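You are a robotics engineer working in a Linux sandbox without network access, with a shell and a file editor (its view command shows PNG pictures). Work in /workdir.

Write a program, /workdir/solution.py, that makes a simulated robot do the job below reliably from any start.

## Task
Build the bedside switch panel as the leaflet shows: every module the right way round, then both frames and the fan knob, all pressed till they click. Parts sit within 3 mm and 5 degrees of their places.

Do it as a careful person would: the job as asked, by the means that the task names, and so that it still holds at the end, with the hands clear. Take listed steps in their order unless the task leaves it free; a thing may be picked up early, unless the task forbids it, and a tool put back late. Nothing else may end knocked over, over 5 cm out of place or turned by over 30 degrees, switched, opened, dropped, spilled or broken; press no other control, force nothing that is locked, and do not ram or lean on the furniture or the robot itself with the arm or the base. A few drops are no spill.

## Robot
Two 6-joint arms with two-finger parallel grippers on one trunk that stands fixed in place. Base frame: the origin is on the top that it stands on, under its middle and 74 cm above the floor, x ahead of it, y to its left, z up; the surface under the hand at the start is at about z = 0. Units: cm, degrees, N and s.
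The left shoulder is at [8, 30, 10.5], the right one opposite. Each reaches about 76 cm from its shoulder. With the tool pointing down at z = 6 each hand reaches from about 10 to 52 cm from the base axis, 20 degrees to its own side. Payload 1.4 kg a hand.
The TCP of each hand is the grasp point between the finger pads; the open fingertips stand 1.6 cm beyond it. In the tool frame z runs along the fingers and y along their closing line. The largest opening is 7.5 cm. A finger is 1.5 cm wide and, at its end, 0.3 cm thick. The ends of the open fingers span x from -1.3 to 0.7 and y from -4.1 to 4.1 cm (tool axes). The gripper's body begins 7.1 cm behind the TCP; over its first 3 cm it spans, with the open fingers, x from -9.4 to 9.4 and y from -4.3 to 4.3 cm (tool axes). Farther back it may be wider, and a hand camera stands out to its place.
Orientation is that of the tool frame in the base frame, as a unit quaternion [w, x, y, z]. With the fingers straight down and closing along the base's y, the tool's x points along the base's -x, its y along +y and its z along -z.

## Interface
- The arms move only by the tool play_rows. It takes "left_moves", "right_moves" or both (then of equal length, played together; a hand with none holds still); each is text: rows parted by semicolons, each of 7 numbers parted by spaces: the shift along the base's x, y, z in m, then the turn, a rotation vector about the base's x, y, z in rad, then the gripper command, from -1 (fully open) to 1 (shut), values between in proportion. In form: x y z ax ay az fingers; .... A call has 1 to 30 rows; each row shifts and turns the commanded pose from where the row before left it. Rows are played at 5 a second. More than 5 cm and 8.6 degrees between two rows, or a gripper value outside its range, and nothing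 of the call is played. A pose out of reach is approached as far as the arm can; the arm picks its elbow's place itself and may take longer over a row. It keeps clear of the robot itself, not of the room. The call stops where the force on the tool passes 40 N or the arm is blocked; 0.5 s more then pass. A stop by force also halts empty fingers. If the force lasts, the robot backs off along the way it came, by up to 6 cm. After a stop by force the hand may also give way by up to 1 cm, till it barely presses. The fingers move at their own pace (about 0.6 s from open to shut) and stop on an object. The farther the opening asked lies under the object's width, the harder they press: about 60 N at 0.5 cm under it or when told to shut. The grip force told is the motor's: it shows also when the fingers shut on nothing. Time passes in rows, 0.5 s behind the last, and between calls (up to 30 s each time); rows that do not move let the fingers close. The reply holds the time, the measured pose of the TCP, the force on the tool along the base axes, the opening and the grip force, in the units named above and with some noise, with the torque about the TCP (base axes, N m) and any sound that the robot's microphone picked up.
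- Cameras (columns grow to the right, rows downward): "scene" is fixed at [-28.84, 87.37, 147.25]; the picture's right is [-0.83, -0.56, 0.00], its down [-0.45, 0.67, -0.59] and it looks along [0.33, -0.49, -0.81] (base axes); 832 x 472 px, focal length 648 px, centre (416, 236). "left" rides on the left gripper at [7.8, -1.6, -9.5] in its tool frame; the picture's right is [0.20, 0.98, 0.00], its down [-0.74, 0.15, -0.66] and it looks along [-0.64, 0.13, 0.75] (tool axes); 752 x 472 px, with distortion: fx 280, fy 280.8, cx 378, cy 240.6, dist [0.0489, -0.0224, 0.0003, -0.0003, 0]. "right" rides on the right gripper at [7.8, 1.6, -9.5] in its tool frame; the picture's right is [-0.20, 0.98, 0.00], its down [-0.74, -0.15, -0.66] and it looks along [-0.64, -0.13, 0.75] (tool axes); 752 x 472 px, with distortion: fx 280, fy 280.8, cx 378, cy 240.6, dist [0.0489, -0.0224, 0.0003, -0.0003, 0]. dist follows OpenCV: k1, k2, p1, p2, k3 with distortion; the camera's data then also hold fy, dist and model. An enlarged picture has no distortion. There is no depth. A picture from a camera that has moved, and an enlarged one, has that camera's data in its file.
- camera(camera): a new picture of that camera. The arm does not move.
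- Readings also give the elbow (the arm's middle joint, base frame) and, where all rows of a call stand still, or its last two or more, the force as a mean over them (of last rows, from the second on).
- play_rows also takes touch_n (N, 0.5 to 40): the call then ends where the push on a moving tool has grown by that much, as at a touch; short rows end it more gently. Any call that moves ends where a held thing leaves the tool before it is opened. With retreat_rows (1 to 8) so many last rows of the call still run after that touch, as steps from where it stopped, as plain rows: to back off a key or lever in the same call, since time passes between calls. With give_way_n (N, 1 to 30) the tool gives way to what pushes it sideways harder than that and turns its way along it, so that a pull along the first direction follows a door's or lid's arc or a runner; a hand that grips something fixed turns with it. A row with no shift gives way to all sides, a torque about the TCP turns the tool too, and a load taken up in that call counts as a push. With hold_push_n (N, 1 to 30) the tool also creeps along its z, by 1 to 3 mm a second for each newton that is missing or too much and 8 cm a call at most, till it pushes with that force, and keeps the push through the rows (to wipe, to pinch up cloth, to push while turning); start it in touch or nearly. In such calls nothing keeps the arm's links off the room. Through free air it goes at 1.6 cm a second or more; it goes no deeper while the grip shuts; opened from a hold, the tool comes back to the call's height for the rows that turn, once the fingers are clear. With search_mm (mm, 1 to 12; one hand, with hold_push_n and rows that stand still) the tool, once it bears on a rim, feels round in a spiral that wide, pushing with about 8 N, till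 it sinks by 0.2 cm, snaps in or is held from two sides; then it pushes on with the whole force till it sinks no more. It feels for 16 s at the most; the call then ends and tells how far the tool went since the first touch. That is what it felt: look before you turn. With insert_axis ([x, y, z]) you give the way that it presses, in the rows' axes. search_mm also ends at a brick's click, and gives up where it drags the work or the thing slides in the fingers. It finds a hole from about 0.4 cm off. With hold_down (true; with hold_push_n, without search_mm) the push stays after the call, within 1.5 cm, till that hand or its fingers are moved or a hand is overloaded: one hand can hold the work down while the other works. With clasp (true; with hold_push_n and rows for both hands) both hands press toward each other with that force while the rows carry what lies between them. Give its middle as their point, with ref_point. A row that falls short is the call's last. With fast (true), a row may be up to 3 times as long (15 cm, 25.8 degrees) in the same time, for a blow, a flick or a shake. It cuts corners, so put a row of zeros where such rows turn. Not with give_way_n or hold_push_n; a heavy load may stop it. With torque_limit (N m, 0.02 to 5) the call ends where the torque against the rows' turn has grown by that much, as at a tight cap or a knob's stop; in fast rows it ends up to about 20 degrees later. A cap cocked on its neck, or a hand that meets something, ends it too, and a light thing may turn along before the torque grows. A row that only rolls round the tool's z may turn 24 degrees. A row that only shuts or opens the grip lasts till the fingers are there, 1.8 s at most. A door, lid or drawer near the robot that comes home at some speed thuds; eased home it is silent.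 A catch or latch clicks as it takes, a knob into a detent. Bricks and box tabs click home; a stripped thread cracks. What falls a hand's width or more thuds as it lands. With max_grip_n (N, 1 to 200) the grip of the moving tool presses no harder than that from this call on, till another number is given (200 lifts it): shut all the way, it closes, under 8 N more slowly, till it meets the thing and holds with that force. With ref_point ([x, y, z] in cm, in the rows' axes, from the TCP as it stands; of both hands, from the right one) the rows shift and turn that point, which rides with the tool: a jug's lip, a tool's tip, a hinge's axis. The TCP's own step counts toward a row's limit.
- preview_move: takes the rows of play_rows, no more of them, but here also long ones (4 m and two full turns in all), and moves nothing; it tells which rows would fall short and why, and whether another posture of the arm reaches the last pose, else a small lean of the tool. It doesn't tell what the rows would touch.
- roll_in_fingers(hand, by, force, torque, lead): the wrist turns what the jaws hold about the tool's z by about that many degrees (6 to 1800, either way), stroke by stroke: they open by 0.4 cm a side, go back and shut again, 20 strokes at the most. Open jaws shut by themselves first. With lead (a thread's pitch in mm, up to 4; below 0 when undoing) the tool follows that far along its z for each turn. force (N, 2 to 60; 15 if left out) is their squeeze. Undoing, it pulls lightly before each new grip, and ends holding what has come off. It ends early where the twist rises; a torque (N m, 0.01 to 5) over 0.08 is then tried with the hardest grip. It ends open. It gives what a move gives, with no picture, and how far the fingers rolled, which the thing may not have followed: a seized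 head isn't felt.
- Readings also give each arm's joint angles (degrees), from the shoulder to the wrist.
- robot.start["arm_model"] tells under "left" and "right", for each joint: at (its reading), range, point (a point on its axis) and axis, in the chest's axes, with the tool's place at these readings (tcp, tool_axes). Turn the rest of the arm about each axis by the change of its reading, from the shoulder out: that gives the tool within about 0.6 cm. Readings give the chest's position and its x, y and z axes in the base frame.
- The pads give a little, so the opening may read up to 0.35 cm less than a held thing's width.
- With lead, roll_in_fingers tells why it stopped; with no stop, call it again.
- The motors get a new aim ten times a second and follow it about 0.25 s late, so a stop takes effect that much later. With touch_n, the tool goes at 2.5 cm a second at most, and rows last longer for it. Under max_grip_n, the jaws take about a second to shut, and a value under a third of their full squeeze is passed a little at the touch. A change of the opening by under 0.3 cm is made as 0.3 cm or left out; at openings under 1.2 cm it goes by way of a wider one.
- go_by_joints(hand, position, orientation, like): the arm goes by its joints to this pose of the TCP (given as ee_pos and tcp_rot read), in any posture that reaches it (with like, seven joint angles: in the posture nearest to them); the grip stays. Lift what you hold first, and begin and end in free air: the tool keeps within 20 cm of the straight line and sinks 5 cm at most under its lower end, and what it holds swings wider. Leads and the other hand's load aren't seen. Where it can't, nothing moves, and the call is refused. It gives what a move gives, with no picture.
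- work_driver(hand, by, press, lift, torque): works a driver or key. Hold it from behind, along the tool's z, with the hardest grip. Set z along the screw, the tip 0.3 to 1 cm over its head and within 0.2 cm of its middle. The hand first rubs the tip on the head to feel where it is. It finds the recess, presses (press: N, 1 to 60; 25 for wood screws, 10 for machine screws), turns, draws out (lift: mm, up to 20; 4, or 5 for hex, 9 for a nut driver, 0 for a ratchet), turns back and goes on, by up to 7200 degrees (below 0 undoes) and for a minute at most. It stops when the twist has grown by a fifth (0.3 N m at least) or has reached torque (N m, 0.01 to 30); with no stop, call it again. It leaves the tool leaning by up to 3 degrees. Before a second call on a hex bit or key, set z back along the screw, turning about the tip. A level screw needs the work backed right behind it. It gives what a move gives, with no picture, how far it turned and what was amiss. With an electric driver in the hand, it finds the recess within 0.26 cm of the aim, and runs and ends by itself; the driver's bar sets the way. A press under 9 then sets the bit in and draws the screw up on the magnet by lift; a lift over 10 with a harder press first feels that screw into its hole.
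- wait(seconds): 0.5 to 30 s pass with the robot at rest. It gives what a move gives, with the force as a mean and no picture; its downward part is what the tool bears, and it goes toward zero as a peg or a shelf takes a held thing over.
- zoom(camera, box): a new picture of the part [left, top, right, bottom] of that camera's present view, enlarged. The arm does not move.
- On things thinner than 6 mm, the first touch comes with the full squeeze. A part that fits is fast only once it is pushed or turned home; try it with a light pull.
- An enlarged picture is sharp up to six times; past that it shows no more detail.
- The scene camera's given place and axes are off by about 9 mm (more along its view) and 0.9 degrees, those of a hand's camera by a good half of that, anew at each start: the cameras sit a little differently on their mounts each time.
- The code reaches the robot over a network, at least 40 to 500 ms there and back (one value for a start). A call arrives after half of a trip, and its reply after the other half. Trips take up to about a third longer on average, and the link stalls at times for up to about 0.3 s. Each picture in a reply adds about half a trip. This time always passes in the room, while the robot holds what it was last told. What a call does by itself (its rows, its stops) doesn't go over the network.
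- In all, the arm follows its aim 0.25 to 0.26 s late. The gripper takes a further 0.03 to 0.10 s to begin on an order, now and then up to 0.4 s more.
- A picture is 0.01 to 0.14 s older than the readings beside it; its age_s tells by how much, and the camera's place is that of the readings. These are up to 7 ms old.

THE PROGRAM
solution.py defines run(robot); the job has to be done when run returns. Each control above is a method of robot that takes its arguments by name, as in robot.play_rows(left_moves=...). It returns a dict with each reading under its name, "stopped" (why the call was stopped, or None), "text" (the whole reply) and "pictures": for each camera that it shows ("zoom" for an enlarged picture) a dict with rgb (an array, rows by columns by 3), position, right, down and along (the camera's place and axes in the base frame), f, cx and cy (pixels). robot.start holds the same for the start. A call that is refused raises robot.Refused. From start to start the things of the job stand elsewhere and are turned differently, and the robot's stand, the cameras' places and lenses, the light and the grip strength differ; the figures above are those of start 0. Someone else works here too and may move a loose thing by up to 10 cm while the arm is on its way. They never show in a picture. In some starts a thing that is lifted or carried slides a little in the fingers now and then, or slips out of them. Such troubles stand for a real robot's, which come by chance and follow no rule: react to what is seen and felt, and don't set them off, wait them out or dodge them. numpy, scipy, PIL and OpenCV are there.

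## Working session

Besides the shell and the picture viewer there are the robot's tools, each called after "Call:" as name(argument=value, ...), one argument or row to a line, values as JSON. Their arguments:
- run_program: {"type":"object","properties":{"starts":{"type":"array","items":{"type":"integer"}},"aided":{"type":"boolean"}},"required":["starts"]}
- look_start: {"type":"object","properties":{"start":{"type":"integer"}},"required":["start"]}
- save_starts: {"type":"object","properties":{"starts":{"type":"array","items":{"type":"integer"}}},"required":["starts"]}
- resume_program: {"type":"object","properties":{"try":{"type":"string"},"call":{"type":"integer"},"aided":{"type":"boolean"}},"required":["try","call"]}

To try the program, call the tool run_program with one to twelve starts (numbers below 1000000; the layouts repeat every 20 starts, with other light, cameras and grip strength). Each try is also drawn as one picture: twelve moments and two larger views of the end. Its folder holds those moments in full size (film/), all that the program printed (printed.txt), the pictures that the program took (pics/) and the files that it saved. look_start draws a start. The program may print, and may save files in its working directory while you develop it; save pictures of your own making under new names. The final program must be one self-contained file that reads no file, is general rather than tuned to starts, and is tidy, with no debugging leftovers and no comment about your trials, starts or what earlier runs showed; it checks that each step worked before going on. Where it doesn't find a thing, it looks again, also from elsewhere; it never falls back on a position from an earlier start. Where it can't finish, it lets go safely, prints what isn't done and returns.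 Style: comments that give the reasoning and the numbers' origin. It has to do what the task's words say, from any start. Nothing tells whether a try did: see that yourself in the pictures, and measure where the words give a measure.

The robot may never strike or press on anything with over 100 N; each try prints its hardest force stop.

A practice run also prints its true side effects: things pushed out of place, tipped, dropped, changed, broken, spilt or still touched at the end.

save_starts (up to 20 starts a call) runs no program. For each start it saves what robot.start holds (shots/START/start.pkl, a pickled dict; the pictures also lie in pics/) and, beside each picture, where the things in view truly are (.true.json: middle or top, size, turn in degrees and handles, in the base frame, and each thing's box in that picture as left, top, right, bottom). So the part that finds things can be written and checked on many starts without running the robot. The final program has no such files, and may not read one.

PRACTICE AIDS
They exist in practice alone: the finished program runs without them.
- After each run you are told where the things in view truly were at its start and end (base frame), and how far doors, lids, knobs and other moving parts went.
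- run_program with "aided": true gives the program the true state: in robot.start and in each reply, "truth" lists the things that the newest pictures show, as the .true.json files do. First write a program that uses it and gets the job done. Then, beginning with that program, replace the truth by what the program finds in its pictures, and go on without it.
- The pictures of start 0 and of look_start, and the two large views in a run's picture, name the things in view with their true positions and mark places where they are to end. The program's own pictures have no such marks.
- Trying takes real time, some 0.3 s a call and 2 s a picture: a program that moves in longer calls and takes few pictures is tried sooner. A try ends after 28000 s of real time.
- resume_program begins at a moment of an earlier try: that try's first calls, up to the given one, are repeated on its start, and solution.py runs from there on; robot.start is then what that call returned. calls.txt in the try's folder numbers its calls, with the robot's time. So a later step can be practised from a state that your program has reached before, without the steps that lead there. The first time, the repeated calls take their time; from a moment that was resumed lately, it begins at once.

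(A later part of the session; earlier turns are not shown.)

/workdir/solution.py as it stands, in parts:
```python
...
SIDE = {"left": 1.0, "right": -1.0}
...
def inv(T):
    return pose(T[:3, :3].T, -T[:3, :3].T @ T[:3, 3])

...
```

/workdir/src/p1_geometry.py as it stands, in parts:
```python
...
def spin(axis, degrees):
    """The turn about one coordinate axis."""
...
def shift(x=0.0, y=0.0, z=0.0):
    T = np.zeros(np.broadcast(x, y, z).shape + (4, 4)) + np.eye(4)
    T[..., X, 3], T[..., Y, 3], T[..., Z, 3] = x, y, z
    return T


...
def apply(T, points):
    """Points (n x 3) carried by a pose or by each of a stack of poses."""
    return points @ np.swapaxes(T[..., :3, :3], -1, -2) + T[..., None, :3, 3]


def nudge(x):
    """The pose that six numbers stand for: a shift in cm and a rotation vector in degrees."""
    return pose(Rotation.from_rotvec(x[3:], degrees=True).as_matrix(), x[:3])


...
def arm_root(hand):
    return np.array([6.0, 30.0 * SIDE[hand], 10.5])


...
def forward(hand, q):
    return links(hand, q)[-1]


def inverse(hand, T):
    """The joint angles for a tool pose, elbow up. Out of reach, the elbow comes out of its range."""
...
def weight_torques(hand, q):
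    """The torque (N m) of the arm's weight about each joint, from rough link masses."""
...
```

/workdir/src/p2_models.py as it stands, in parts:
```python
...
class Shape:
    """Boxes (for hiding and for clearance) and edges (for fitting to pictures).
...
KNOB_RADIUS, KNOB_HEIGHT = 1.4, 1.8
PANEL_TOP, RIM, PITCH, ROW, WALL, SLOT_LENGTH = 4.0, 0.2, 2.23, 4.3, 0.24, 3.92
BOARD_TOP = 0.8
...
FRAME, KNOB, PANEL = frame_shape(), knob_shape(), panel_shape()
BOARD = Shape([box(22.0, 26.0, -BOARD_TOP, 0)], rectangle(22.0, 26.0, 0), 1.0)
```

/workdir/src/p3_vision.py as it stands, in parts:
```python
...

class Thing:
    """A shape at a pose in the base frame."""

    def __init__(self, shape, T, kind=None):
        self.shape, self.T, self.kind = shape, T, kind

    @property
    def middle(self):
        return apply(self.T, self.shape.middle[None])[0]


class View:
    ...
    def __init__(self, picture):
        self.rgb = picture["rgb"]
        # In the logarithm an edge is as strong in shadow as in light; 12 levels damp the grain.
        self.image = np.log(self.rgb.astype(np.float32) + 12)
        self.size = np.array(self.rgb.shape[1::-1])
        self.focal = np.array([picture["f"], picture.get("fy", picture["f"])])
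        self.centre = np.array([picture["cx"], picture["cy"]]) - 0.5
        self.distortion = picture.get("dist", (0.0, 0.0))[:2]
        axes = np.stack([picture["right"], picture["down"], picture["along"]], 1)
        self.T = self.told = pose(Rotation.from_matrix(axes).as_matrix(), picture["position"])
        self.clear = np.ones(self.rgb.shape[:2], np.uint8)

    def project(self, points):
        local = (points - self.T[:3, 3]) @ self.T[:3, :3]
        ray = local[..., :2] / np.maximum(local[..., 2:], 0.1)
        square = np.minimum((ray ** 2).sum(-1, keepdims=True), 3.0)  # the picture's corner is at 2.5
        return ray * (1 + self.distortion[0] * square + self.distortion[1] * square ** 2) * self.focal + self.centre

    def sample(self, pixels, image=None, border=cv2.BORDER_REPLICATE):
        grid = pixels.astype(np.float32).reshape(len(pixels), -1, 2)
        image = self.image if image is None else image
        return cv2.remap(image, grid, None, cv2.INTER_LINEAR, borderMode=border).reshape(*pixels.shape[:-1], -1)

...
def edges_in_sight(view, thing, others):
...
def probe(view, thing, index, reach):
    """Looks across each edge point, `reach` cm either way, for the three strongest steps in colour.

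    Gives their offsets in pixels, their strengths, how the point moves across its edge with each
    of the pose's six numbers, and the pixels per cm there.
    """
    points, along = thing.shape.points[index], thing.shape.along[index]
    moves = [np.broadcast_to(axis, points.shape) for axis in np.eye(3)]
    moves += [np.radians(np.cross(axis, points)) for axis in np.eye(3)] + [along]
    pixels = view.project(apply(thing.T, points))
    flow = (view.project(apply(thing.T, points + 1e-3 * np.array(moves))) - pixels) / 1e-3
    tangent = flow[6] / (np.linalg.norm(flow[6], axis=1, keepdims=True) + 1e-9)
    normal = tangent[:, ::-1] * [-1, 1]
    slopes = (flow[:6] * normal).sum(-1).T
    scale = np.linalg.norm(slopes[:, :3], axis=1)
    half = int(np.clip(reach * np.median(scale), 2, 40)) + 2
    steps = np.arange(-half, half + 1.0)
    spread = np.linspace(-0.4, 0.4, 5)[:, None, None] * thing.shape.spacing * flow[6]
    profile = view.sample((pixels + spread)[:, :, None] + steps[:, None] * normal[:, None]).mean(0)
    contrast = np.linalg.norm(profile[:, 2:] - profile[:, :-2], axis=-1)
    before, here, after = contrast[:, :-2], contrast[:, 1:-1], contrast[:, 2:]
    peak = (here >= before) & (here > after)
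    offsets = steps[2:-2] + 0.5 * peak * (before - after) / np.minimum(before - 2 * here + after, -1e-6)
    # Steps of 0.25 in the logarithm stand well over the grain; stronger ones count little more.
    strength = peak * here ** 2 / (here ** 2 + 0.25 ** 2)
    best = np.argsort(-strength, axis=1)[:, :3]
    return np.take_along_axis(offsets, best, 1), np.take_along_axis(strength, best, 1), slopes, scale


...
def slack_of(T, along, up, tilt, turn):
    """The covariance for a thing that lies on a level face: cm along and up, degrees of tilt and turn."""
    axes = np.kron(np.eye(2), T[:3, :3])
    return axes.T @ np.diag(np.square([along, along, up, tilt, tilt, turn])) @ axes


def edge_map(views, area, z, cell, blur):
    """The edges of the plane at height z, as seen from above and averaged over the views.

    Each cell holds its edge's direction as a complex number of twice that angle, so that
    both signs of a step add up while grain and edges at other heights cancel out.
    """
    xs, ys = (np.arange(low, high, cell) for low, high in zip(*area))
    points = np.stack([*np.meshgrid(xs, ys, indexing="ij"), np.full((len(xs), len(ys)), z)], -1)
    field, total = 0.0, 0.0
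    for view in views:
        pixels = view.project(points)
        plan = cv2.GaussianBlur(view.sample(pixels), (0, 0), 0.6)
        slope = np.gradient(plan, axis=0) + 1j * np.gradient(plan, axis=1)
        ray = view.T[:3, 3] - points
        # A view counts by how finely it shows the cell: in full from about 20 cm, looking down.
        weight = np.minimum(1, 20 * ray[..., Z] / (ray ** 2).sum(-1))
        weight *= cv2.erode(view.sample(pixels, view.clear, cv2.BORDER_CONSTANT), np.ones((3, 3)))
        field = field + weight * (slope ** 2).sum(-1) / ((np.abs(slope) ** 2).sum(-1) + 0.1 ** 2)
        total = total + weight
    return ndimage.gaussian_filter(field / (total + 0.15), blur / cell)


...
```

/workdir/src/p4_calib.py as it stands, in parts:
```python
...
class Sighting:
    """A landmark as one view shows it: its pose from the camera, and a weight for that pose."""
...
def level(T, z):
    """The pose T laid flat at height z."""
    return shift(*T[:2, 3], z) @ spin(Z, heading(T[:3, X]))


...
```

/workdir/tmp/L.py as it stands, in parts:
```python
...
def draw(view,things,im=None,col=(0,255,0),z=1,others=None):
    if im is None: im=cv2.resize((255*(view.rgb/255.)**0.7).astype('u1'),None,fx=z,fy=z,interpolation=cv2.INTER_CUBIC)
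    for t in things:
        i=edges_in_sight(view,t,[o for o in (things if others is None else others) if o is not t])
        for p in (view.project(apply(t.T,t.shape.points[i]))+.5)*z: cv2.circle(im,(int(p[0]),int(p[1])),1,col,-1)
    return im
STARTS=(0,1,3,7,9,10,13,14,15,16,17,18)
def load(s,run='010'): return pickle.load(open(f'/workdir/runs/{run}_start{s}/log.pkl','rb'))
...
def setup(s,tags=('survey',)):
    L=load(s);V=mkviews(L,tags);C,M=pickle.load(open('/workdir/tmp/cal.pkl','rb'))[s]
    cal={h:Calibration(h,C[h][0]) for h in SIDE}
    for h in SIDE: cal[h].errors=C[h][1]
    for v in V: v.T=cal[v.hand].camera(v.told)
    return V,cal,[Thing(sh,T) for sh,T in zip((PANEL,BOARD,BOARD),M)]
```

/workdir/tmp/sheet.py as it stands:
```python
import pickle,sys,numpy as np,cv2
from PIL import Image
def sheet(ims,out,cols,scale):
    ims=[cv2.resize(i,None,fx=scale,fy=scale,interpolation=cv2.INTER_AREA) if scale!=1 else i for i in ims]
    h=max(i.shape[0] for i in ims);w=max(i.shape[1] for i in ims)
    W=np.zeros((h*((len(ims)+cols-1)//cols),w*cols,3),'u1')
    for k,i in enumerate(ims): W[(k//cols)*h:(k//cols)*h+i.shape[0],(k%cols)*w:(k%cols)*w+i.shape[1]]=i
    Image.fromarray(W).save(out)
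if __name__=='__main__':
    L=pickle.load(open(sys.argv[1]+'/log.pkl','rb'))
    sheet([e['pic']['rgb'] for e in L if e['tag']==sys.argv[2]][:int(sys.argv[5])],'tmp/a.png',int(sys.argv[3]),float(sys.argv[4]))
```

View /workdir/tmp/a.png

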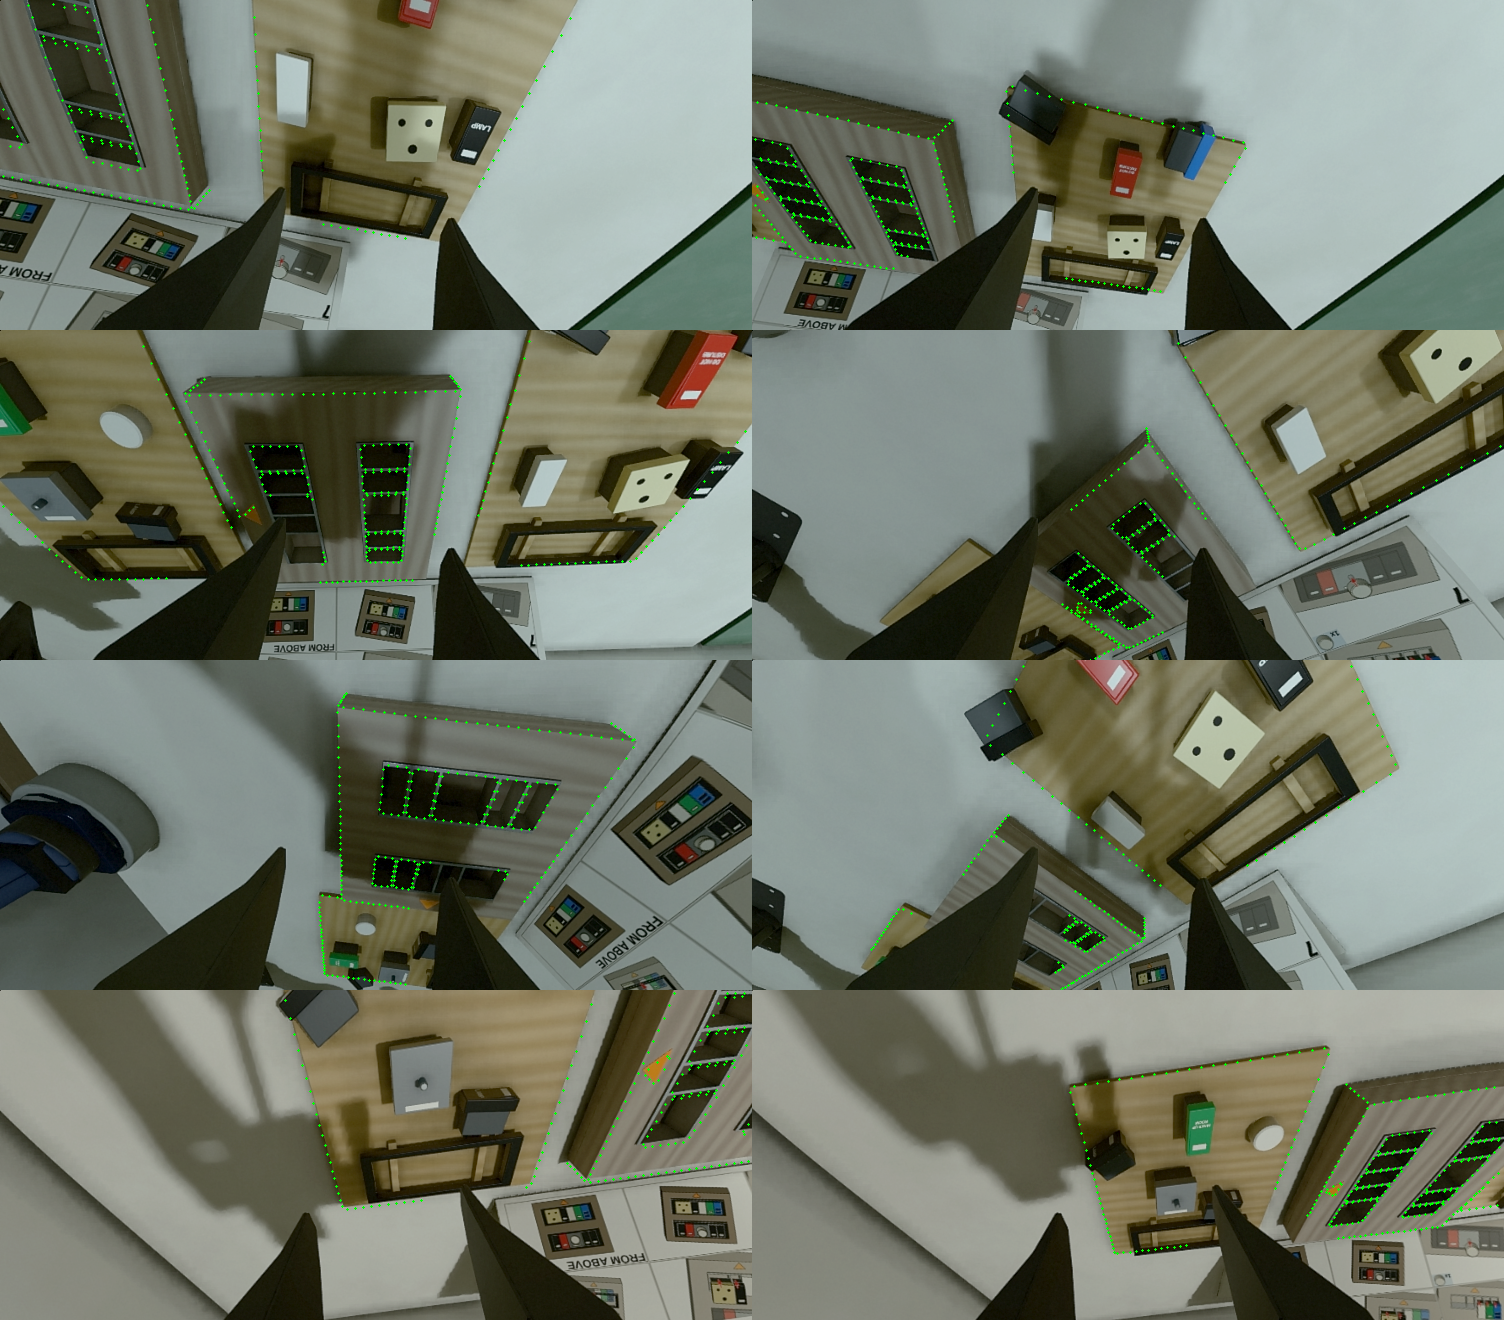

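```bash
cd /workdir; cat > tmp/t3.py <<'E'
exec(open('/workdir/tmp/L.py').read())
def moved(E,T):
    E=np.array(E);return list(np.concatenate([apply(T,E[:,:2]),E[:,2:]@T[:3,:3].T],1))
def scene(marks):
    sh=Shape([box(.1,.1,-5,-4.9)],sum((moved(m.shape.edges,m.T) for m in marks),[]),0.7);return sh
def truthmarks(truth):
    M=[]
    for t in truth:
        if t['name']=='switch panel': M.insert(0,Thing(PANEL,shift(*t['centre'][:2],4)@spin(Z,t['yaw'])))
        if t['name']=='parts board': M.append(Thing(BOARD,shift(*t['centre'][:2],.8)@spin(Z,t['yaw'])))
    return M
def camfit(v,marks,reaches,sp,starts=1):
    c=shift(*marks[0].T[:3,3]);sh=scene([Thing(m.shape,inv(c)@m.T) for m in marks]);sh.boxes=PANEL.boxes*0
    rs=np.random.RandomState(0)
    F=[fit(sh,c@nudge(rs.randn(6)*[.3,.3,.2,.7,.7,.7]*(k>0)),[v],[Thing(Shape([box(19,18,-4,-.5)],PANEL.edges,1),marks[0].T)],reaches,slack_of(c,*sp)) for k in range(starts)]
    f=max(F,key=lambda f:f.score);v.T=c@inv(f.T)@v.T;return f
if __name__=='__main__':
  out={}
  for s in STARTS:
    V,cal,M=setup(s)
    tm=truthmarks(V[-1].truth)
    mv=[np.abs(truthmarks(v.truth)[0].T-tm[0].T).max()>0.05 if any(t['name']=='switch panel' for t in v.truth) else None for v in V]
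    G=tm[0].T@inv(M[0].T)
    for v in V: v.T=G@v.T
    sc=[camfit(v,tm,(1,.7,.5,.3,.2),(1,1,2,2),12).score for v in V]
    c0=np.array([m.T[:2,3] for m in tm])
    for it in range(4):
        for m in tm: m.T=level(fit(m.shape,m.T,V,[o for o in tm if o is not m],(.3,.2),slack_of(m.T,.1,.01,.01,.5)).T,m.T[2,3])
        sc=[camfit(v,tm,(.5,.3,.2),(1,1,2,2),3).score for v in V]
    c1=np.array([m.T[:2,3] for m in tm]);a,b=c0-c0.mean(0),c1-c1.mean(0)
    ang=np.degrees(np.arctan2((b[:,0]*a[:,1]-b[:,1]*a[:,0]).sum(),(a*b).sum()))
    G=shift(*c0.mean(0))@spin(Z,ang)@shift(*-c1.mean(0))
    for o in V+tm: o.T=G@o.T
    print(s,np.array(sc),any(mv),(np.array([m.T[:2,3] for m in tm])-c0).ravel())
    out[s]=([v.T for v in V],[m.T for m in tm],sc)
  pickle.dump(out,open('/workdir/tmp/free.pkl','wb'))
E
time python3 tmp/t3.py
```

```text
0 [0.87 0.73 0.8  0.79 0.86 0.77 0.76 0.67 0.61 0.59 0.59 0.57 0.64 0.6 ] False [-0.02  0.03  0.01 -0.05  0.01  0.02]
1 [0.88 0.77 0.75 0.75 0.8  0.76 0.73 0.83 0.76 0.79 0.72 0.72 0.75 0.62] False [-0.01  0.03  0.01 -0.04 -0.    0.01]
3 [0.8  0.77 0.75 0.7  0.68 0.81 0.73 0.78 0.69 0.78 0.78 0.77 0.79 0.67] False [-0.03 -0.    0.02 -0.02  0.02  0.03]
7 [0.8  0.78 0.77 0.72 0.73 0.74 0.65 0.85 0.68 0.82 0.8  0.82 0.8  0.7 ] False [-0.01  0.    0.01 -0.03  0.01  0.03]
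9 [0.84 0.72 0.8  0.8  0.83 0.74 0.7  0.84 0.79 0.8  0.74 0.71 0.71 0.69] False [-0.02 -0.01  0.01  0.03  0.01 -0.02]
10 [0.76 0.72 0.66 0.67 0.69 0.75 0.72 0.73 0.52 0.63 0.56 0.62 0.64 0.7 ] False [-0.01 -0.02  0.   -0.02  0.    0.04]
13 [0.73 0.67 0.7  0.66 0.62 0.64 0.79 0.65 0.78 0.87 0.83 0.8  0.77 0.74] False [-0.02 -0.02  0.01 -0.01  0.01  0.03]
14 [0.9  0.68 0.78 0.77 0.81 0.75 0.73 0.83 0.77 0.72 0.78 0.79 0.77 0.68] False [ 0.02 -0.   -0.01  0.02 -0.01 -0.01]
15 [0.82 0.75 0.81 0.71 0.62 0.7  0.79 0.83 0.74 0.86 0.85 0.87 0.78 0.83] False [-0.01 -0.02  0.   -0.02  0.01  0.04]
16 [0.76 0.71 0.71 0.66 0.75 0.61 0.73 0.79 0.7  0.65 0.61 0.68 0.76 0.67] False [ 0.02  0.02 -0.01  0.01 -0.01 -0.03]
17 [0.72 0.69 0.67 0.63 0.7  0.67 0.62 0.77 0.69 0.63 0.58 0.66 0.62 0.59] False [-0.02  0.01  0.01 -0.04  0.01  0.03]
18 [0.85 0.66 0.83 0.71 0.78 0.77 0.67 0.78 0.72 0.74 0.69 0.74 0.78 0.62] False [ 0.    0.01 -0.    0.02 -0.   -0.03]
real	0m26.555s
user	0m26.569s
sys	0m0.156s
```

```bash
cd /workdir; cat > tmp/t4.py <<'E'
exec(open('/workdir/tmp/t3.py').read().split("if __name__")[0])
FR=pickle.load(open('/workdir/tmp/free.pkl','rb'))
def matches(v,m,others,reach):
    i=edges_in_sight(v,m,others)
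    if len(i)<4: return None
    off,st,sl,sc=probe(v,m,i,reach)
    k=(st*np.exp(-.5*(off/2)**2)).argmax(1);o=off[np.arange(len(k)),k];s=st[np.arange(len(k)),k]
    P=apply(m.T,m.shape.points[i]);uv=v.project(P);t=v.project(apply(m.T,m.shape.points[i]+1e-3*m.shape.along[i]))-uv;t/=np.linalg.norm(t,axis=1,keepdims=True);n=t[:,::-1]*[-1,1]
    ok=(s>.4)&(abs(o)<4)
    return P[ok],n[ok],((uv*n).sum(1)+o)[ok],i[ok],sl[ok]
if __name__=='__main__':
  out={}
  for s in STARTS:
    V,cal,M=setup(s)
    for v,T in zip(V,FR[s][0]): v.T=T
    tm=[Thing(sh,T) for sh,T in zip((PANEL,BOARD,BOARD),FR[s][1])]
    for h in SIDE:
        W=[v for v in V if v.hand==h];base=(W[0].focal.copy(),W[0].centre.copy(),np.array(W[0].distortion));x=np.zeros(5)
        for it in range(4):
            D=[[np.concatenate(z) for z in list(zip(*filter(None,[matches(v,m,[o for o in tm if o is not m],.3) for m in tm])))[:3]] for v in W]
            T0=[v.T for v in W]
            def res(y):
                o=[]
                for k,(v,(P,n,d)) in enumerate(zip(W,D)):
                    v.focal=base[0]*(1+y[0]/100);v.centre=base[1]+y[1:3];v.distortion=base[2]+y[3:5]/100;v.T=T0[k]@nudge(y[5+6*k:11+6*k])
                    o.append((v.project(P)*n).sum(1)-d)
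                return np.r_[np.concatenate(o),y[:5]/[3,6,6,3,1]*.5]
            y0=np.r_[x,np.zeros(6*len(W))];r0=res(y0)
            y=least_squares(res,y0,loss='cauchy',f_scale=.5,ftol=1e-4).x;r=res(y);x=y[:5]
            if it==0: m0=np.median(abs(r0))
        print(s,h,'f%,cx,cy,k1,k2',x,'med %.2f -> %.2f'%(m0,np.median(abs(r))),base[0],base[1],base[2])
    out[s]=([(v.T,v.focal,v.centre,v.distortion) for v in V],[m.T for m in tm])
  pickle.dump(out,open('/workdir/tmp/free2.pkl','wb'))
E
time python3 tmp/t4.py
```

```text
0 left f%,cx,cy,k1,k2 [ 0.1  -0.08 -0.24 -0.09  0.  ] med 0.18 -> 0.15 [280.  280.8] [377.5 240.1] [ 0.05 -0.02]
0 right f%,cx,cy,k1,k2 [-0.55  1.66 -0.29  0.14 -0.03] med 0.42 -> 0.35 [280.  280.8] [377.5 240.1] [ 0.05 -0.02]
1 left f%,cx,cy,k1,k2 [ 0.01  0.41  0.39 -0.38  0.11] med 0.21 -> 0.19 [280.  280.8] [377.5 240.1] [ 0.05 -0.02]
1 right f%,cx,cy,k1,k2 [-0.39  0.67 -1.41  0.16 -0.07] med 0.29 -> 0.25 [280.  280.8] [377.5 240.1] [ 0.05 -0.02]
3 left f%,cx,cy,k1,k2 [-0.49  0.46 -2.52 -0.13  0.07] med 0.23 -> 0.18 [280.  280.8] [377.5 240.1] [ 0.05 -0.02]
3 right f%,cx,cy,k1,k2 [ 0.58  0.56  0.6   0.36 -0.14] med 0.30 -> 0.25 [280.  280.8] [377.5 240.1] [ 0.05 -0.02]
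7 left f%,cx,cy,k1,k2 [-1.03 -0.17 -2.25 -0.05  0.01] med 0.22 -> 0.21 [280.  280.8] [377.5 240.1] [ 0.05 -0.02]
7 right f%,cx,cy,k1,k2 [ 0.59  0.38  1.22  0.05 -0.06] med 0.23 -> 0.19 [280.  280.8] [377.5 240.1] [ 0.05 -0.02]
9 left f%,cx,cy,k1,k2 [ 0.2   0.39  1.13  0.06 -0.04] med 0.21 -> 0.19 [280.  280.8] [377.5 240.1] [ 0.05 -0.02]
9 right f%,cx,cy,k1,k2 [-0.24  0.19 -1.87  0.24 -0.09] med 0.23 -> 0.19 [280.  280.8] [377.5 240.1] [ 0.05 -0.02]
10 left f%,cx,cy,k1,k2 [-0.21 -0.54  0.16 -0.01  0.04] med 0.25 -> 0.21 [280.  280.8] [377.5 240.1] [ 0.05 -0.02]
10 right f%,cx,cy,k1,k2 [-0.91  1.05 -3.99 -0.31  0.16] med 0.48 -> 0.38 [280.  280.8] [377.5 240.1] [ 0.05 -0.02]
13 left f%,cx,cy,k1,k2 [-1.22 -0.86 -1.98  0.45 -0.14] med 0.36 -> 0.29 [280.  280.8] [377.5 240.1] [ 0.05 -0.02]
13 right f%,cx,cy,k1,k2 [ 0.13  0.65  1.54 -0.18  0.01] med 0.18 -> 0.17 [280.  280.8] [377.5 240.1] [ 0.05 -0.02]
14 left f%,cx,cy,k1,k2 [-0.03 -0.42 -0.92 -0.12  0.01] med 0.17 -> 0.14 [280.  280.8] [377.5 240.1] [ 0.05 -0.02]
14 right f%,cx,cy,k1,k2 [-0.58  0.16 -0.8  -0.33  0.06] med 0.22 -> 0.20 [280.  280.8] [377.5 240.1] [ 0.05 -0.02]
15 left f%,cx,cy,k1,k2 [-0.84 -0.15 -3.27 -0.69  0.27] med 0.23 -> 0.21 [280.  280.8] [377.5 240.1] [ 0.05 -0.02]
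15 right f%,cx,cy,k1,k2 [ 0.06  0.41 -0.71 -0.09  0.04] med 0.19 -> 0.16 [280.  280.8] [377.5 240.1] [ 0.05 -0.02]
16 left f%,cx,cy,k1,k2 [ 0.07  0.04  0.57 -0.02 -0.03] med 0.37 -> 0.27 [280.  280.8] [377.5 240.1] [ 0.05 -0.02]
16 right f%,cx,cy,k1,k2 [ 0.01  0.67  0.56 -0.06 -0.03] med 0.34 -> 0.25 [280.  280.8] [377.5 240.1] [ 0.05 -0.02]
17 left f%,cx,cy,k1,k2 [-0.33  0.12 -1.21 -0.29  0.  ] med 0.36 -> 0.33 [280.  280.8] [377.5 240.1] [ 0.05 -0.02]
17 right f%,cx,cy,k1,k2 [-0.83  1.28 -4.43  0.92 -0.35] med 0.46 -> 0.36 [280.  280.8] [377.5 240.1] [ 0.05 -0.02]
18 left f%,cx,cy,k1,k2 [ 0.53  0.05  1.96 -0.04  0.  ] med 0.21 -> 0.19 [280.  280.8] [377.5 240.1] [ 0.05 -0.02]
18 right f%,cx,cy,k1,k2 [-0.22  0.97 -0.8  -0.06  0.02] med 0.29 -> 0.24 [280.  280.8] [377.5 240.1] [ 0.05 -0.02]
real	0m8.219s
user	0m16.027s
sys	0m0.140s
```

```bash
cd /workdir; python3 - <<'E'
exec(open('/workdir/tmp/t3.py').read().split("if __name__")[0])
FR=pickle.load(open('/workdir/tmp/free2.pkl','rb'))
ims=[]
for s,k in ((0,9),(17,9),(10,9),(14,2)):
    V,cal,M=setup(s);v=V[k];v.T,v.focal,v.centre,v.distortion=FR[s][0][k]
    tm=[Thing(sh,T) for sh,T in zip((PANEL,BOARD,BOARD),FR[s][1])]
    c=v.project(tm[0].T[None,:3,3])[0].astype(int);c[1]=max(c[1],50)
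    ims.append(draw(v,tm,z=4)[(c[1]-50)*4:(c[1]+50)*4,(c[0]-90)*4:(c[0]+90)*4])
sheet(ims,'tmp/a.png',2,1)
E
```

```text
(no output)
```

View /workdir/tmp/a.png

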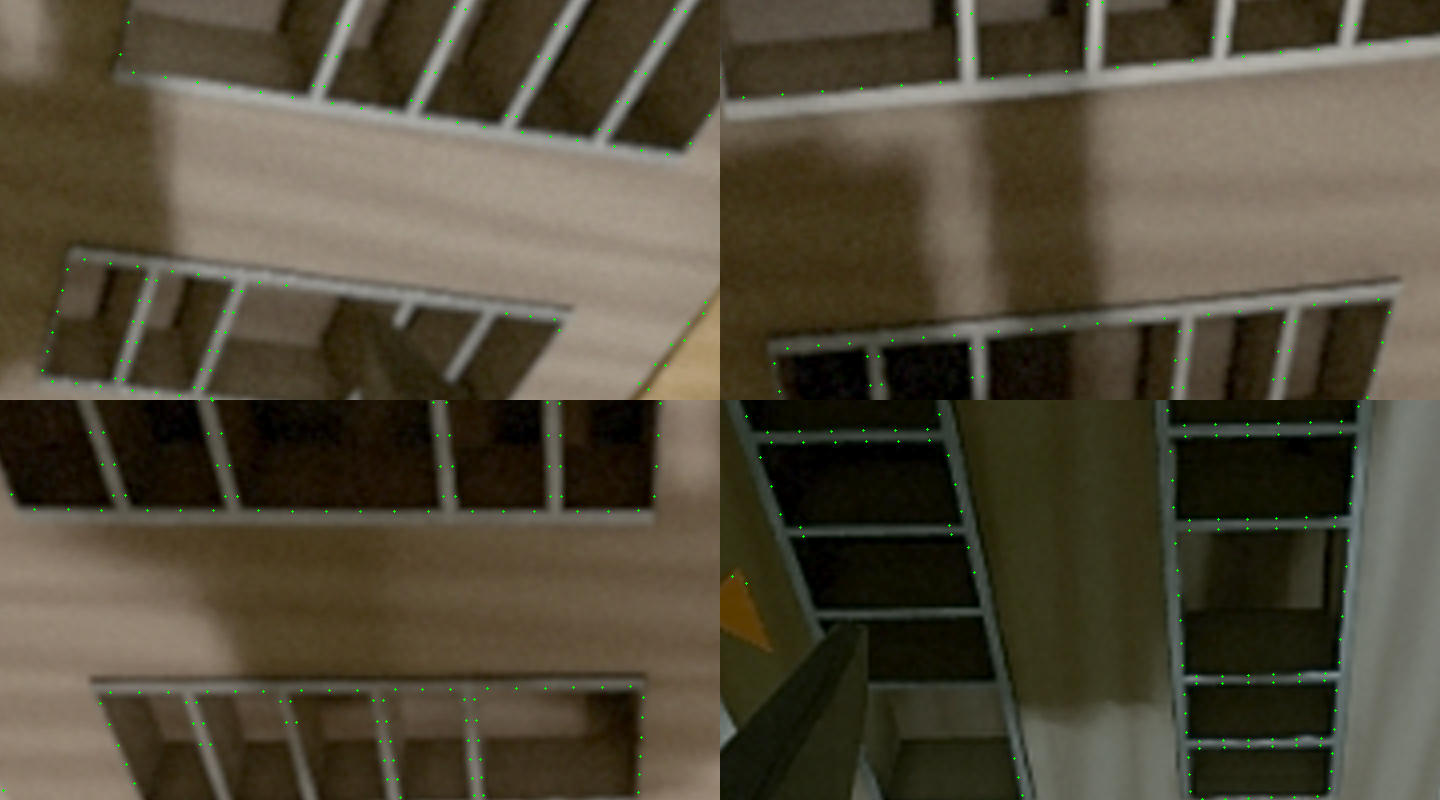

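```bash
cd /workdir; python3 - <<'E'
import re
s=open('src/p3_vision.py').read()
s=s.replace('''        # In the logarithm an edge is as strong in shadow as in light; 12 levels damp the grain.
        self.image = np.log(self.rgb.astype(np.float32) + 12)
''','''        self.image = self.rgb.astype(np.float32) + 12  # the 12 levels damp the grain in ratios
''')
s=s.replace('''    contrast = np.linalg.norm(profile[:, 2:] - profile[:, :-2], axis=-1)
''','''    light = profile ** GAMMA
    contrast = np.linalg.norm(light[:, 2:] - light[:, :-2], axis=-1)
''')
s=s.replace('''    # Steps of 0.25 in the logarithm stand well over the grain; stronger ones count little more.
    strength = peak * here ** 2 / (here ** 2 + 0.25 ** 2)
''','''    # As a ratio a step is as strong in shadow as in light; 0.25 in its logarithm stands well over the grain.
    ratio = (np.log(profile[:, 3:-1] / profile[:, 1:-3]) ** 2).sum(-1)
    strength = peak * ratio / (ratio + 0.25 ** 2)
''')
s=s.replace("plan = cv2.GaussianBlur(view.sample(pixels), (0, 0), 0.6)","plan = cv2.GaussianBlur(np.log(view.sample(pixels)), (0, 0), 0.6)")
s=s.replace("class Thing:","GAMMA = 1.0\n\n\nclass Thing:")
open('src/p3_vision.py','w').write(s)
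E
cat > tmp/t5.py <<'E'
exec(open('/workdir/tmp/t4.py').read().split("if __name__")[0])
for GAMMA in (0.3,1.0,1.6,2.2):
  med=[];wall=[];sc=[]
  for s in STARTS[:12:2]+(17,):
    V,cal,M=setup(s)
    for v,T in zip(V,FR[s][0]): v.T=T
    tm=[Thing(sh,T) for sh,T in zip((PANEL,BOARD,BOARD),FR[s][1])]
    for h in SIDE:
        R=[];Wl=[];S=[]
        for v in V:
            if v.hand!=h: continue
            S.append(camfit(v,tm,(.3,.2),(1,1,2,2)).score)
            m=matches(v,tm[0],[],.3)
            if m is None: continue
            P,n,d,i,sl=m;r=d-(v.project(P)*n).sum(1);R+=list(r)
            p=PANEL.points[i];a=PANEL.along[i];k=(p[:,2]>.1)&(abs(a[:,1])>.9)
            Wl+=list((r*np.sign(sl[:,0])*a[:,1])[k])
        med.append(np.median(np.abs(R)));wall.append(np.median(Wl));sc.append(np.mean(S))
  print(GAMMA,'\n',np.array(med),np.mean(med),'\n',np.array(wall),'\n',np.array(sc),np.mean(sc))
E
python3 tmp/t5.py
```

```text
Traceback (most recent call last):
  File "/workdir/tmp/t5.py", line 1, in <module>
    exec(open('/workdir/tmp/t4.py').read().split("if __name__")[0])
    ~~~~^^^^^^^^^^^^^^^^^^^^^^^^^^^^^^^^^^^^^^^^^^^^^^^^^^^^^^^^^^^
  File "<string>", line 1
    exec(open('/workdir/tmp/t3.py').read().split("
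                                                 ^
SyntaxError: unterminated string literal (detected at line 1)
```

```bash
cd /workdir; sed -i "s|^exec(open('/workdir/tmp/t3.py').*|use('t3')|" tmp/t4.py; sed -i "1s|.*|exec(open('/workdir/tmp/L.py').read());use('t4')|" tmp/t5.py; sed -i "1s|.*|if 'use' not in globals(): exec(open('/workdir/tmp/L.py').read())|" tmp/t3.py; sed -i "1i if 'use' not in globals(): exec(open('/workdir/tmp/L.py').read())" tmp/t4.py
cat >> tmp/L.py <<'E'
def use(n): exec(open(f'/workdir/tmp/{n}.py').read().split('\nif __name__')[0],globals())
E
export OMP_NUM_THREADS=1; python3 tmp/t5.py
```

```text
0.3 
 [0.18 0.54 0.23 0.29 0.21 0.24 0.37 0.18 0.27 0.19 0.37 0.52 0.37 0.52] 0.31904514964869435 
 [-0.15 -0.4  -0.18 -0.33 -0.25 -0.31 -0.26 -0.14 -0.43 -0.2  -0.45 -0.66 -0.45 -0.66] 
 [0.79 0.62 0.75 0.76 0.78 0.75 0.7  0.78 0.74 0.82 0.68 0.66 0.68 0.66] 0.7265800153057148
1.0 
 [0.15 0.38 0.18 0.19 0.14 0.17 0.25 0.14 0.19 0.13 0.26 0.29 0.26 0.29] 0.2161163689967925 
 [-0.08 -0.49 -0.11 -0.15 -0.14 -0.17 -0.13  0.   -0.29 -0.05 -0.3  -0.38 -0.3  -0.38] 
 [0.79 0.64 0.75 0.77 0.78 0.76 0.71 0.79 0.75 0.83 0.68 0.7  0.68 0.7 ] 0.7383178132616423
1.6 
 [0.15 0.3  0.16 0.17 0.13 0.14 0.21 0.15 0.16 0.13 0.22 0.2  0.22 0.2 ] 0.1805000911808485 
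 [-0.02 -0.39 -0.06 -0.05 -0.07 -0.1  -0.05  0.1  -0.19  0.05 -0.22 -0.24 -0.22 -0.24] 
 [0.78 0.65 0.74 0.77 0.78 0.76 0.71 0.79 0.75 0.82 0.67 0.7  0.67 0.7 ] 0.736453050985417
2.2 
 [0.16 0.24 0.15 0.16 0.14 0.13 0.21 0.19 0.15 0.15 0.21 0.16 0.21 0.16] 0.17377584967992213 
 [ 0.02 -0.3  -0.02  0.03 -0.01 -0.06  0.01  0.18 -0.12  0.13 -0.16 -0.15 -0.16 -0.15] 
 [0.77 0.65 0.74 0.77 0.77 0.75 0.7  0.78 0.74 0.81 0.66 0.7  0.66 0.7 ] 0.7289383547027469
```

```bash
cd /workdir; export OMP_NUM_THREADS=1; python3 - <<'E'
s=open('src/p3_vision.py').read()
s=s.replace("GAMMA = 1.0\n\n\n","").replace("    light = profile ** GAMMA\n","    light = profile ** 2  # about the light itself, in which a lens blurs both sides of a step alike\n")
open('src/p3_vision.py','w').write(s)
E
python3 tmp/t3.py | cut -c1-100; python3 tmp/t4.py | cut -c1-75
cat > tmp/t6.py <<'E'
exec(open('/workdir/tmp/L.py').read());use('t4')
A=[];B=[]
for s in STARTS:
    V,cal,M=setup(s)
    for v,T in zip(V,FR[s][0]): v.T=T
    tm=[Thing(sh,T) for sh,T in zip((PANEL,BOARD,BOARD),FR[s][1])]
    for v in V:
        rows=[]
        for j,m in enumerate(tm):
            q=matches(v,m,[o for o in tm if o is not m],.3)
            if q is None: continue
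            P,n,d,i,sl=q;r=d-(v.project(P)*n).sum(1);p=m.shape.points[i];a=m.shape.along[i]
            Jc=np.stack([((v.project(apply(nudge(1e-3*e),P))-v.project(P))*n).sum(1)/1e-3 for e in np.eye(6)],1)
            J=np.zeros((len(r),10));ax=abs(a[:,0])>.99;ay=abs(a[:,1])>.99
            if j==0:
                sl_=p[:,2]>.1
                J[:,0]=sl_*sl[:,0]*np.round(p[:,0]/PITCH);J[:,1]=sl_*sl[:,1]*np.sign(p[:,1]);J[:,2]=sl_*ay*sl[:,0]*-a[:,1]/2
                J[:,3]=sl_*ax*sl[:,1]*-a[:,0]/2;J[:,4]=sl_*sl[:,2]
                o=~sl_&((abs(p[:,0])>9.99)|(abs(p[:,1])>9.49))
                J[:,5]=o*(abs(p[:,0])>9.99)*sl[:,0]*np.sign(p[:,0]);J[:,6]=o*(abs(p[:,1])>9.49)*sl[:,1]*np.sign(p[:,1])
            else:
                J[:,7]=ay*sl[:,0]*np.sign(p[:,0]);J[:,8]=ax*sl[:,1]*np.sign(p[:,1]);J[:,9]=sl[:,2]
            rows.append(np.c_[Jc,J,r])
        R=np.concatenate(rows);R*=(1/(1+(R[:,-1:]/.6)**2))**.5
        R=R[:,6:]-R[:,:6]@np.linalg.lstsq(R[:,:6],R[:,6:],rcond=None)[0];A.append(R)
A=np.concatenate(A)
for n,x in zip('pitch row wall slotlen rim W H bW bH bz'.split(),np.linalg.lstsq(A[:,:-1],A[:,-1],rcond=None)[0]): print(n,'%.3f'%x)
E
python3 tmp/t6.py
```

```text
0 [0.87 0.69 0.78 0.78 0.86 0.74 0.73 0.7  0.69 0.65 0.62 0.69 0.71 0.54] False [-0.03  0.03  0.02 -
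1 [0.88 0.75 0.71 0.72 0.81 0.77 0.71 0.85 0.81 0.8  0.74 0.78 0.78 0.6 ] False [ 0.    0.04  0.01 -
3 [0.79 0.77 0.76 0.67 0.7  0.81 0.73 0.79 0.79 0.77 0.79 0.8  0.84 0.62] False [-0.04 -0.01  0.02 -
7 [0.8  0.76 0.78 0.7  0.77 0.77 0.65 0.83 0.78 0.82 0.79 0.82 0.79 0.73] False [-0.02 -0.01  0.01 -
9 [0.84 0.71 0.82 0.8  0.83 0.76 0.69 0.83 0.77 0.78 0.7  0.72 0.75 0.67] False [-0.03 -0.02  0.02  
10 [0.77 0.72 0.65 0.65 0.71 0.75 0.7  0.83 0.7  0.7  0.64 0.7  0.76 0.66] False [-0.01 -0.02  0.01 
13 [0.7  0.64 0.74 0.69 0.66 0.69 0.77 0.67 0.78 0.88 0.85 0.81 0.78 0.72] False [-0.02 -0.02  0.01 
14 [0.89 0.64 0.75 0.77 0.79 0.76 0.75 0.83 0.79 0.73 0.79 0.79 0.81 0.66] False [ 0.01  0.01 -0.   
15 [0.79 0.75 0.8  0.7  0.65 0.74 0.78 0.8  0.75 0.86 0.85 0.86 0.79 0.81] False [-0.01 -0.03  0.   
16 [0.83 0.72 0.74 0.73 0.8  0.63 0.71 0.8  0.79 0.68 0.67 0.78 0.77 0.61] False [ 0.01  0.01 -0.   
17 [0.7  0.63 0.69 0.61 0.76 0.73 0.58 0.76 0.79 0.68 0.65 0.75 0.7  0.57] False [-0.01  0.02  0.01 
18 [0.86 0.63 0.84 0.71 0.77 0.76 0.64 0.8  0.8  0.78 0.75 0.81 0.8  0.6 ] False [ 0.01  0.02 -0.01 
0 left f%,cx,cy,k1,k2 [ 0.62  0.19  1.49 -0.38  0.1 ] med 0.17 -> 0.13 [280
0 right f%,cx,cy,k1,k2 [ 0.14  0.65  0.3   0.02 -0.04] med 0.24 -> 0.20 [28
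1 left f%,cx,cy,k1,k2 [-0.03  0.75 -0.12 -0.42  0.13] med 0.15 -> 0.14 [280
1 right f%,cx,cy,k1,k2 [-0.17  0.3  -0.26  0.1  -0.04] med 0.15 -> 0.14 [28
3 left f%,cx,cy,k1,k2 [-0.13  0.49 -1.71 -0.06  0.03] med 0.17 -> 0.15 [280
3 right f%,cx,cy,k1,k2 [ 0.74  0.59  0.85  0.44 -0.12] med 0.17 -> 0.13 [28
7 left f%,cx,cy,k1,k2 [-0.52  0.4  -1.33 -0.15  0.05] med 0.17 -> 0.15 [280
7 right f%,cx,cy,k1,k2 [ 0.04 -0.96 -1.2  -0.49  0.13] med 0.17 -> 0.15 [28
9 left f%,cx,cy,k1,k2 [ 0.04  0.56  0.18 -0.02  0.01] med 0.14 -> 0.13 [280
9 right f%,cx,cy,k1,k2 [-0.11 -0.96 -1.24 -0.11  0.03] med 0.19 -> 0.15 [28
10 left f%,cx,cy,k1,k2 [ 0.19  0.45 -0.26 -0.34  0.13] med 0.22 -> 0.19 [28
10 right f%,cx,cy,k1,k2 [-0.25  1.05 -0.6  -0.28  0.1 ] med 0.18 -> 0.15 [2
13 left f%,cx,cy,k1,k2 [-0.75 -0.   -0.79 -0.04 -0.03] med 0.22 -> 0.17 [28
13 right f%,cx,cy,k1,k2 [ 0.15  0.43  1.51 -0.22  0.04] med 0.16 -> 0.14 [2
14 left f%,cx,cy,k1,k2 [ 0.12 -0.35 -1.12 -0.17  0.02] med 0.17 -> 0.13 [28
14 right f%,cx,cy,k1,k2 [-0.23  0.32 -0.8  -0.39  0.08] med 0.15 -> 0.12 [2
15 left f%,cx,cy,k1,k2 [-0.28  0.78 -1.87 -0.9   0.32] med 0.16 -> 0.15 [28
15 right f%,cx,cy,k1,k2 [ 0.16  0.17 -0.73  0.15 -0.05] med 0.17 -> 0.14 [2
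16 left f%,cx,cy,k1,k2 [ 0.33 -0.48  0.33 -0.32  0.08] med 0.22 -> 0.17 [28
16 right f%,cx,cy,k1,k2 [ 0.09 -0.11  0.26  0.12 -0.07] med 0.17 -> 0.15 [2
17 left f%,cx,cy,k1,k2 [-0.18  0.28 -2.37 -0.14 -0.08] med 0.23 -> 0.20 [28
17 right f%,cx,cy,k1,k2 [ 0.06  0.09 -2.1   0.37 -0.13] med 0.19 -> 0.15 [2
18 left f%,cx,cy,k1,k2 [ 0.3   0.3   1.03 -0.32  0.11] med 0.16 -> 0.13 [28
18 right f%,cx,cy,k1,k2 [ 0.09  0.13 -0.22 -0.12  0.01] med 0.15 -> 0.14 [2
pitch -0.005
row 0.003
wall -0.001
slotlen 0.007
rim -0.000
W 0.001
H -0.004
bW -0.002
bH 0.007
bz -0.004
```

```bash
cd /workdir; export OMP_NUM_THREADS=1; sed -i 's/4.0, 0.2, 2.23, 4.3, 0.24, 3.92/4.0, 0.2, 2.225, 4.3, 0.24, 3.93/' src/p2_models.py; python3 tmp/t3.py >/dev/null
cat > tmp/t7.py <<'E'
exec(open('/workdir/tmp/L.py').read());use('t4')
D=[]
for s in STARTS:
    V,cal,M=setup(s)
    for v,T in zip(V,FR[s][0]): v.T=T
    tm=[Thing(sh,T) for sh,T in zip((PANEL,BOARD,BOARD),FR[s][1])]
    for h in SIDE:
        W=[v for v in V if v.hand==h];Wt=[]
        for v in W:
            f=camfit(v,tm,(.2,),(1,1,2,2));c=shift(*tm[0].T[:3,3]);S=Sighting(v,None,Fit(c,0,0,f.information*2));Wt.append((S.seen,S.weight,c))
        q=inverse(h,np.array([v.told for v in W])@inv(cal[h].told_seat))
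        D.append((s,h,q,cal[h].told_seat,np.array([v.T for v in W]),*[np.array(z) for z in zip(*Wt)]))
pickle.dump(D,open('/workdir/tmp/arm.pkl','wb'))
E
python3 tmp/t7.py
cat > tmp/t8.py <<'E'
exec(open('/workdir/tmp/L.py').read())
D=pickle.load(open('/workdir/tmp/arm.pkl','rb'))
def lin(d):
    s,h,q,seat,T,seen,W,c=d
    tq=weight_torques(h,q);dq=np.diff(np.r_[[[0,25,-14,79,0,0]],q],axis=0)
    def cam(x):
        b=x[:6]+x[12:18]*tq+x[18:24]*np.sign(dq)+x[24:30]*np.tanh(tq/.05)+x[36:42]*(q-q.mean(0))/57.3
        r=shift(*arm_root(h))
        return r@nudge(x[30:36])@inv(r)@forward(h,q+b)@seat@nudge(x[6:12])
    def res(x): return (W@gap(cam(x)@seen,c)[...,None]).ravel()
    sp=np.array([2.5]*6+[.35]*3+[.4]*3)
    x=np.r_[least_squares(lambda y:np.r_[res(np.r_[y,np.zeros(30)]),y/sp],np.zeros(12)).x,np.zeros(30)]
    r=res(x);J=np.stack([(res(x+1e-4*e)-r)/1e-4 for e in np.eye(42)],1)
    return J,J@x-r,x,gap(cam(x),T)
Ls=[lin(d) for d in D]
for d,l in list(zip(D,Ls))[:24]: print(d[0],d[1][0],l[2][:12],'rms %.2f'%np.std(l[0]@l[2]-l[1]))
names=[f'{n}{i+1}' for n in ('off','seat','sag','hyst','lash','base','gain') for i in range(6)]
# empirical Bayes: mean and spread of every parameter across arms, and the noise
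mu=np.zeros(42);var=np.array([2.5]*6+[.35]*3+[.4]*3+[.3]*6+[.2]*12+[.3]*6+[.5]*6)**2;nz=1.
for it in range(600):
    xs=[];cs=[];e=0
    Ks=[inv((J*var)@J.T+nz*np.eye(len(J))) for J,b,*_ in Ls]
    mu=np.linalg.solve(sum(J.T@K@J for (J,*_),K in zip(Ls,Ks))+np.eye(42)/1,sum(J.T@K@b for (J,b,*_),K in zip(Ls,Ks)))
    for J,b,*_ in Ls:
        C=inv(J.T@J/nz+np.diag(1/var));x=C@(J.T@b/nz+mu/var);xs.append(x);cs.append(np.diag(C));e+=((J@x-b)**2).mean()+np.trace(J@C@J.T)/len(b)
    var=((np.array(xs)-mu)**2+cs).mean(0);nz=e/len(Ls)
for k in range(7): print(names[6*k],'mean',mu[6*k:6*k+6],'sd',np.sqrt(var[6*k:6*k+6]))
print('noise',nz**.5); print(weight_torques('left',D[0][2]));print(D[0][2])
E
python3 tmp/t8.py
```

```text
0 l [ 0.47  0.49 -1.26  1.93 -0.11 -1.98  0.24 -0.72  0.24 -0.19  0.01 -0.13] rms 1.83
0 r [ 1.18 -0.2  -3.77  2.44  0.19 -1.73 -0.13 -0.42  1.16  0.3  -0.49 -0.43] rms 2.53
1 l [-1.49 -1.01 -4.43  2.23 -0.22 -1.1  -0.05 -1.24  1.21 -0.33  0.67  0.57] rms 3.35
1 r [-2.42  1.06  1.99  0.21  2.78 -2.16  0.05  0.92  0.23  0.55 -0.11 -0.17] rms 2.89
3 l [-0.25  0.07 -1.66  1.44 -0.67 -0.17 -0.04 -0.21  0.48 -0.19  0.19  0.17] rms 1.56
3 r [ 1.21  0.16 -1.84  1.2  -1.77 -2.19  0.68  0.06  0.43  0.64  0.02 -0.3 ] rms 1.83
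7 l [ 0.64 -0.21  0.25  0.65 -0.99 -0.13 -0.07 -0.1   0.74 -0.13 -0.06 -0.04] rms 1.69
7 r [ 1.42 -0.59 -3.19  2.2  -1.69  4.51 -0.69 -0.77  1.92 -0.14 -0.26  0.2 ] rms 2.71
9 l [-1.03  0.37 -1.43  0.66  1.99  2.12 -0.02  0.27 -0.18  0.1   0.42  0.44] rms 1.57
9 r [-1.1  -0.47  3.06 -1.82  1.11 -4.05  0.02  0.54 -0.4   0.64 -0.06 -0.2 ] rms 2.95
10 l [ 0.49  0.38  2.88 -1.21  1.09  3.23 -0.2   1.35 -1.03  0.27  0.1   0.26] rms 2.87
10 r [ 0.65 -0.69 -2.96  1.94  0.28  0.8  -0.29 -0.87  1.28  0.27  0.08  0.21] rms 2.52
13 l [-1.89 -0.45 -2.52  1.04  0.89 -4.13  0.61 -0.88  2.28 -0.81  0.2  -0.22] rms 2.88
13 r [ 3.   -0.66 -8.18  4.92 -1.89  4.65 -0.19 -2.3   2.44 -0.62 -0.29 -0.03] rms 3.73
14 l [ 1.99  1.27  4.82 -2.23 -0.05  0.92  0.1   1.92 -1.08  0.52  0.17  0.12] rms 4.83
14 r [-0.63  0.29 -2.16  1.94  1.95 -2.47 -0.26 -0.64 -0.01  0.07 -0.25 -0.21] rms 1.92
15 l [-1.04 -0.37 -0.21  0.36  2.48 -2.08 -0.25 -0.21  0.32  0.51  0.27  0.25] rms 0.97
15 r [ 1.3  -0.17 -3.72  2.55 -1.09  2.47  0.51 -1.13  1.    0.1  -0.13 -0.22] rms 2.28
16 l [ 4.16  2.63  7.62 -2.88 -1.15  2.76 -0.67  3.48 -2.65  1.08 -0.3   0.06] rms 7.18
16 r [-0.19 -0.28 -2.11  1.89  0.45  2.62  0.87 -0.7   0.14  0.27  0.09 -0.17] rms 2.03
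17 l [ 0.64 -0.94 -0.9   1.18  0.67 -4.67 -0.32 -0.97  0.16  0.02 -0.2  -0.19] rms 2.48
17 r [-0.36 -0.17 -3.61  3.27 -0.12  6.73 -0.53 -1.07  0.62 -0.39 -0.25  0.2 ] rms 2.56
18 l [-0.72 -1.    1.77 -1.6   0.56 -0.38 -0.13  0.35 -0.28  0.39 -0.    0.03] rms 2.84
18 r [-0.71  0.3   0.    1.    0.82 -2.43  0.15  0.15  0.23 -0.27  0.04 -0.1 ] rms 1.92
off1 mean [-0.07 -0.17  0.08 -0.97  0.25 -0.14] sd [0.53 0.29 0.6  2.42 1.19 2.66]
seat1 mean [ 0.   -0.18  0.38  0.11  0.09 -0.07] sd [0.38 0.33 0.45 0.24 0.05 0.27]
sag1 mean [ 0.    0.05  0.24  0.52 -0.08  0.  ] sd [0.3  0.   0.06 0.21 0.21 0.3 ]
hyst1 mean [-0.14 -0.1  -0.18 -0.06 -0.01  0.08] sd [0.   0.   0.   0.   0.01 0.01]
lash1 mean [ 0.   -0.17  0.08  0.3   0.17  0.05] sd [0.2  0.17 0.19 0.12 0.02 0.2 ]
base1 mean [-0.07 -0.02  0.74 -0.05 -0.51 -0.07] sd [1.11 0.26 0.06 0.03 0.25 0.28]
gain1 mean [-0.27  0.32  0.48 -0.46  0.44 -0.18] sd [0.01 0.1  0.02 0.4  0.11 0.01]
noise 1.7971850064128143
[[ 0.    6.59  5.18  0.11 -0.    0.  ]
 [ 0.    1.55  5.16  0.22 -0.01  0.  ]
 [ 0.    7.64  5.18  0.19 -0.03 -0.  ]
 [ 0.    6.51  5.17  0.1  -0.   -0.  ]
 [ 0.    7.04  5.18  0.15  0.05 -0.  ]
 [ 0.    5.64  5.16  0.07  0.01  0.  ]
 [ 0.    3.65  5.17  0.15 -0.04 -0.  ]]
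[[ -5.3    9.38  -8.19  83.44   0.39  -5.39]
 [-10.4  -24.56  20.08  84.76   1.64 -10.07]
 [-47.48  16.47 -19.18  84.32   5.33 -32.06]
 [-48.63   8.88  -7.58  83.85  -0.2    5.83]
 [-45.8   12.38 -13.18  84.44  -7.88  53.43]
 [-16.48   3.21  -1.02  84.33  -3.7   43.49]
 [ -8.07 -10.09   8.91  84.54   7.34 -47.26]]
```

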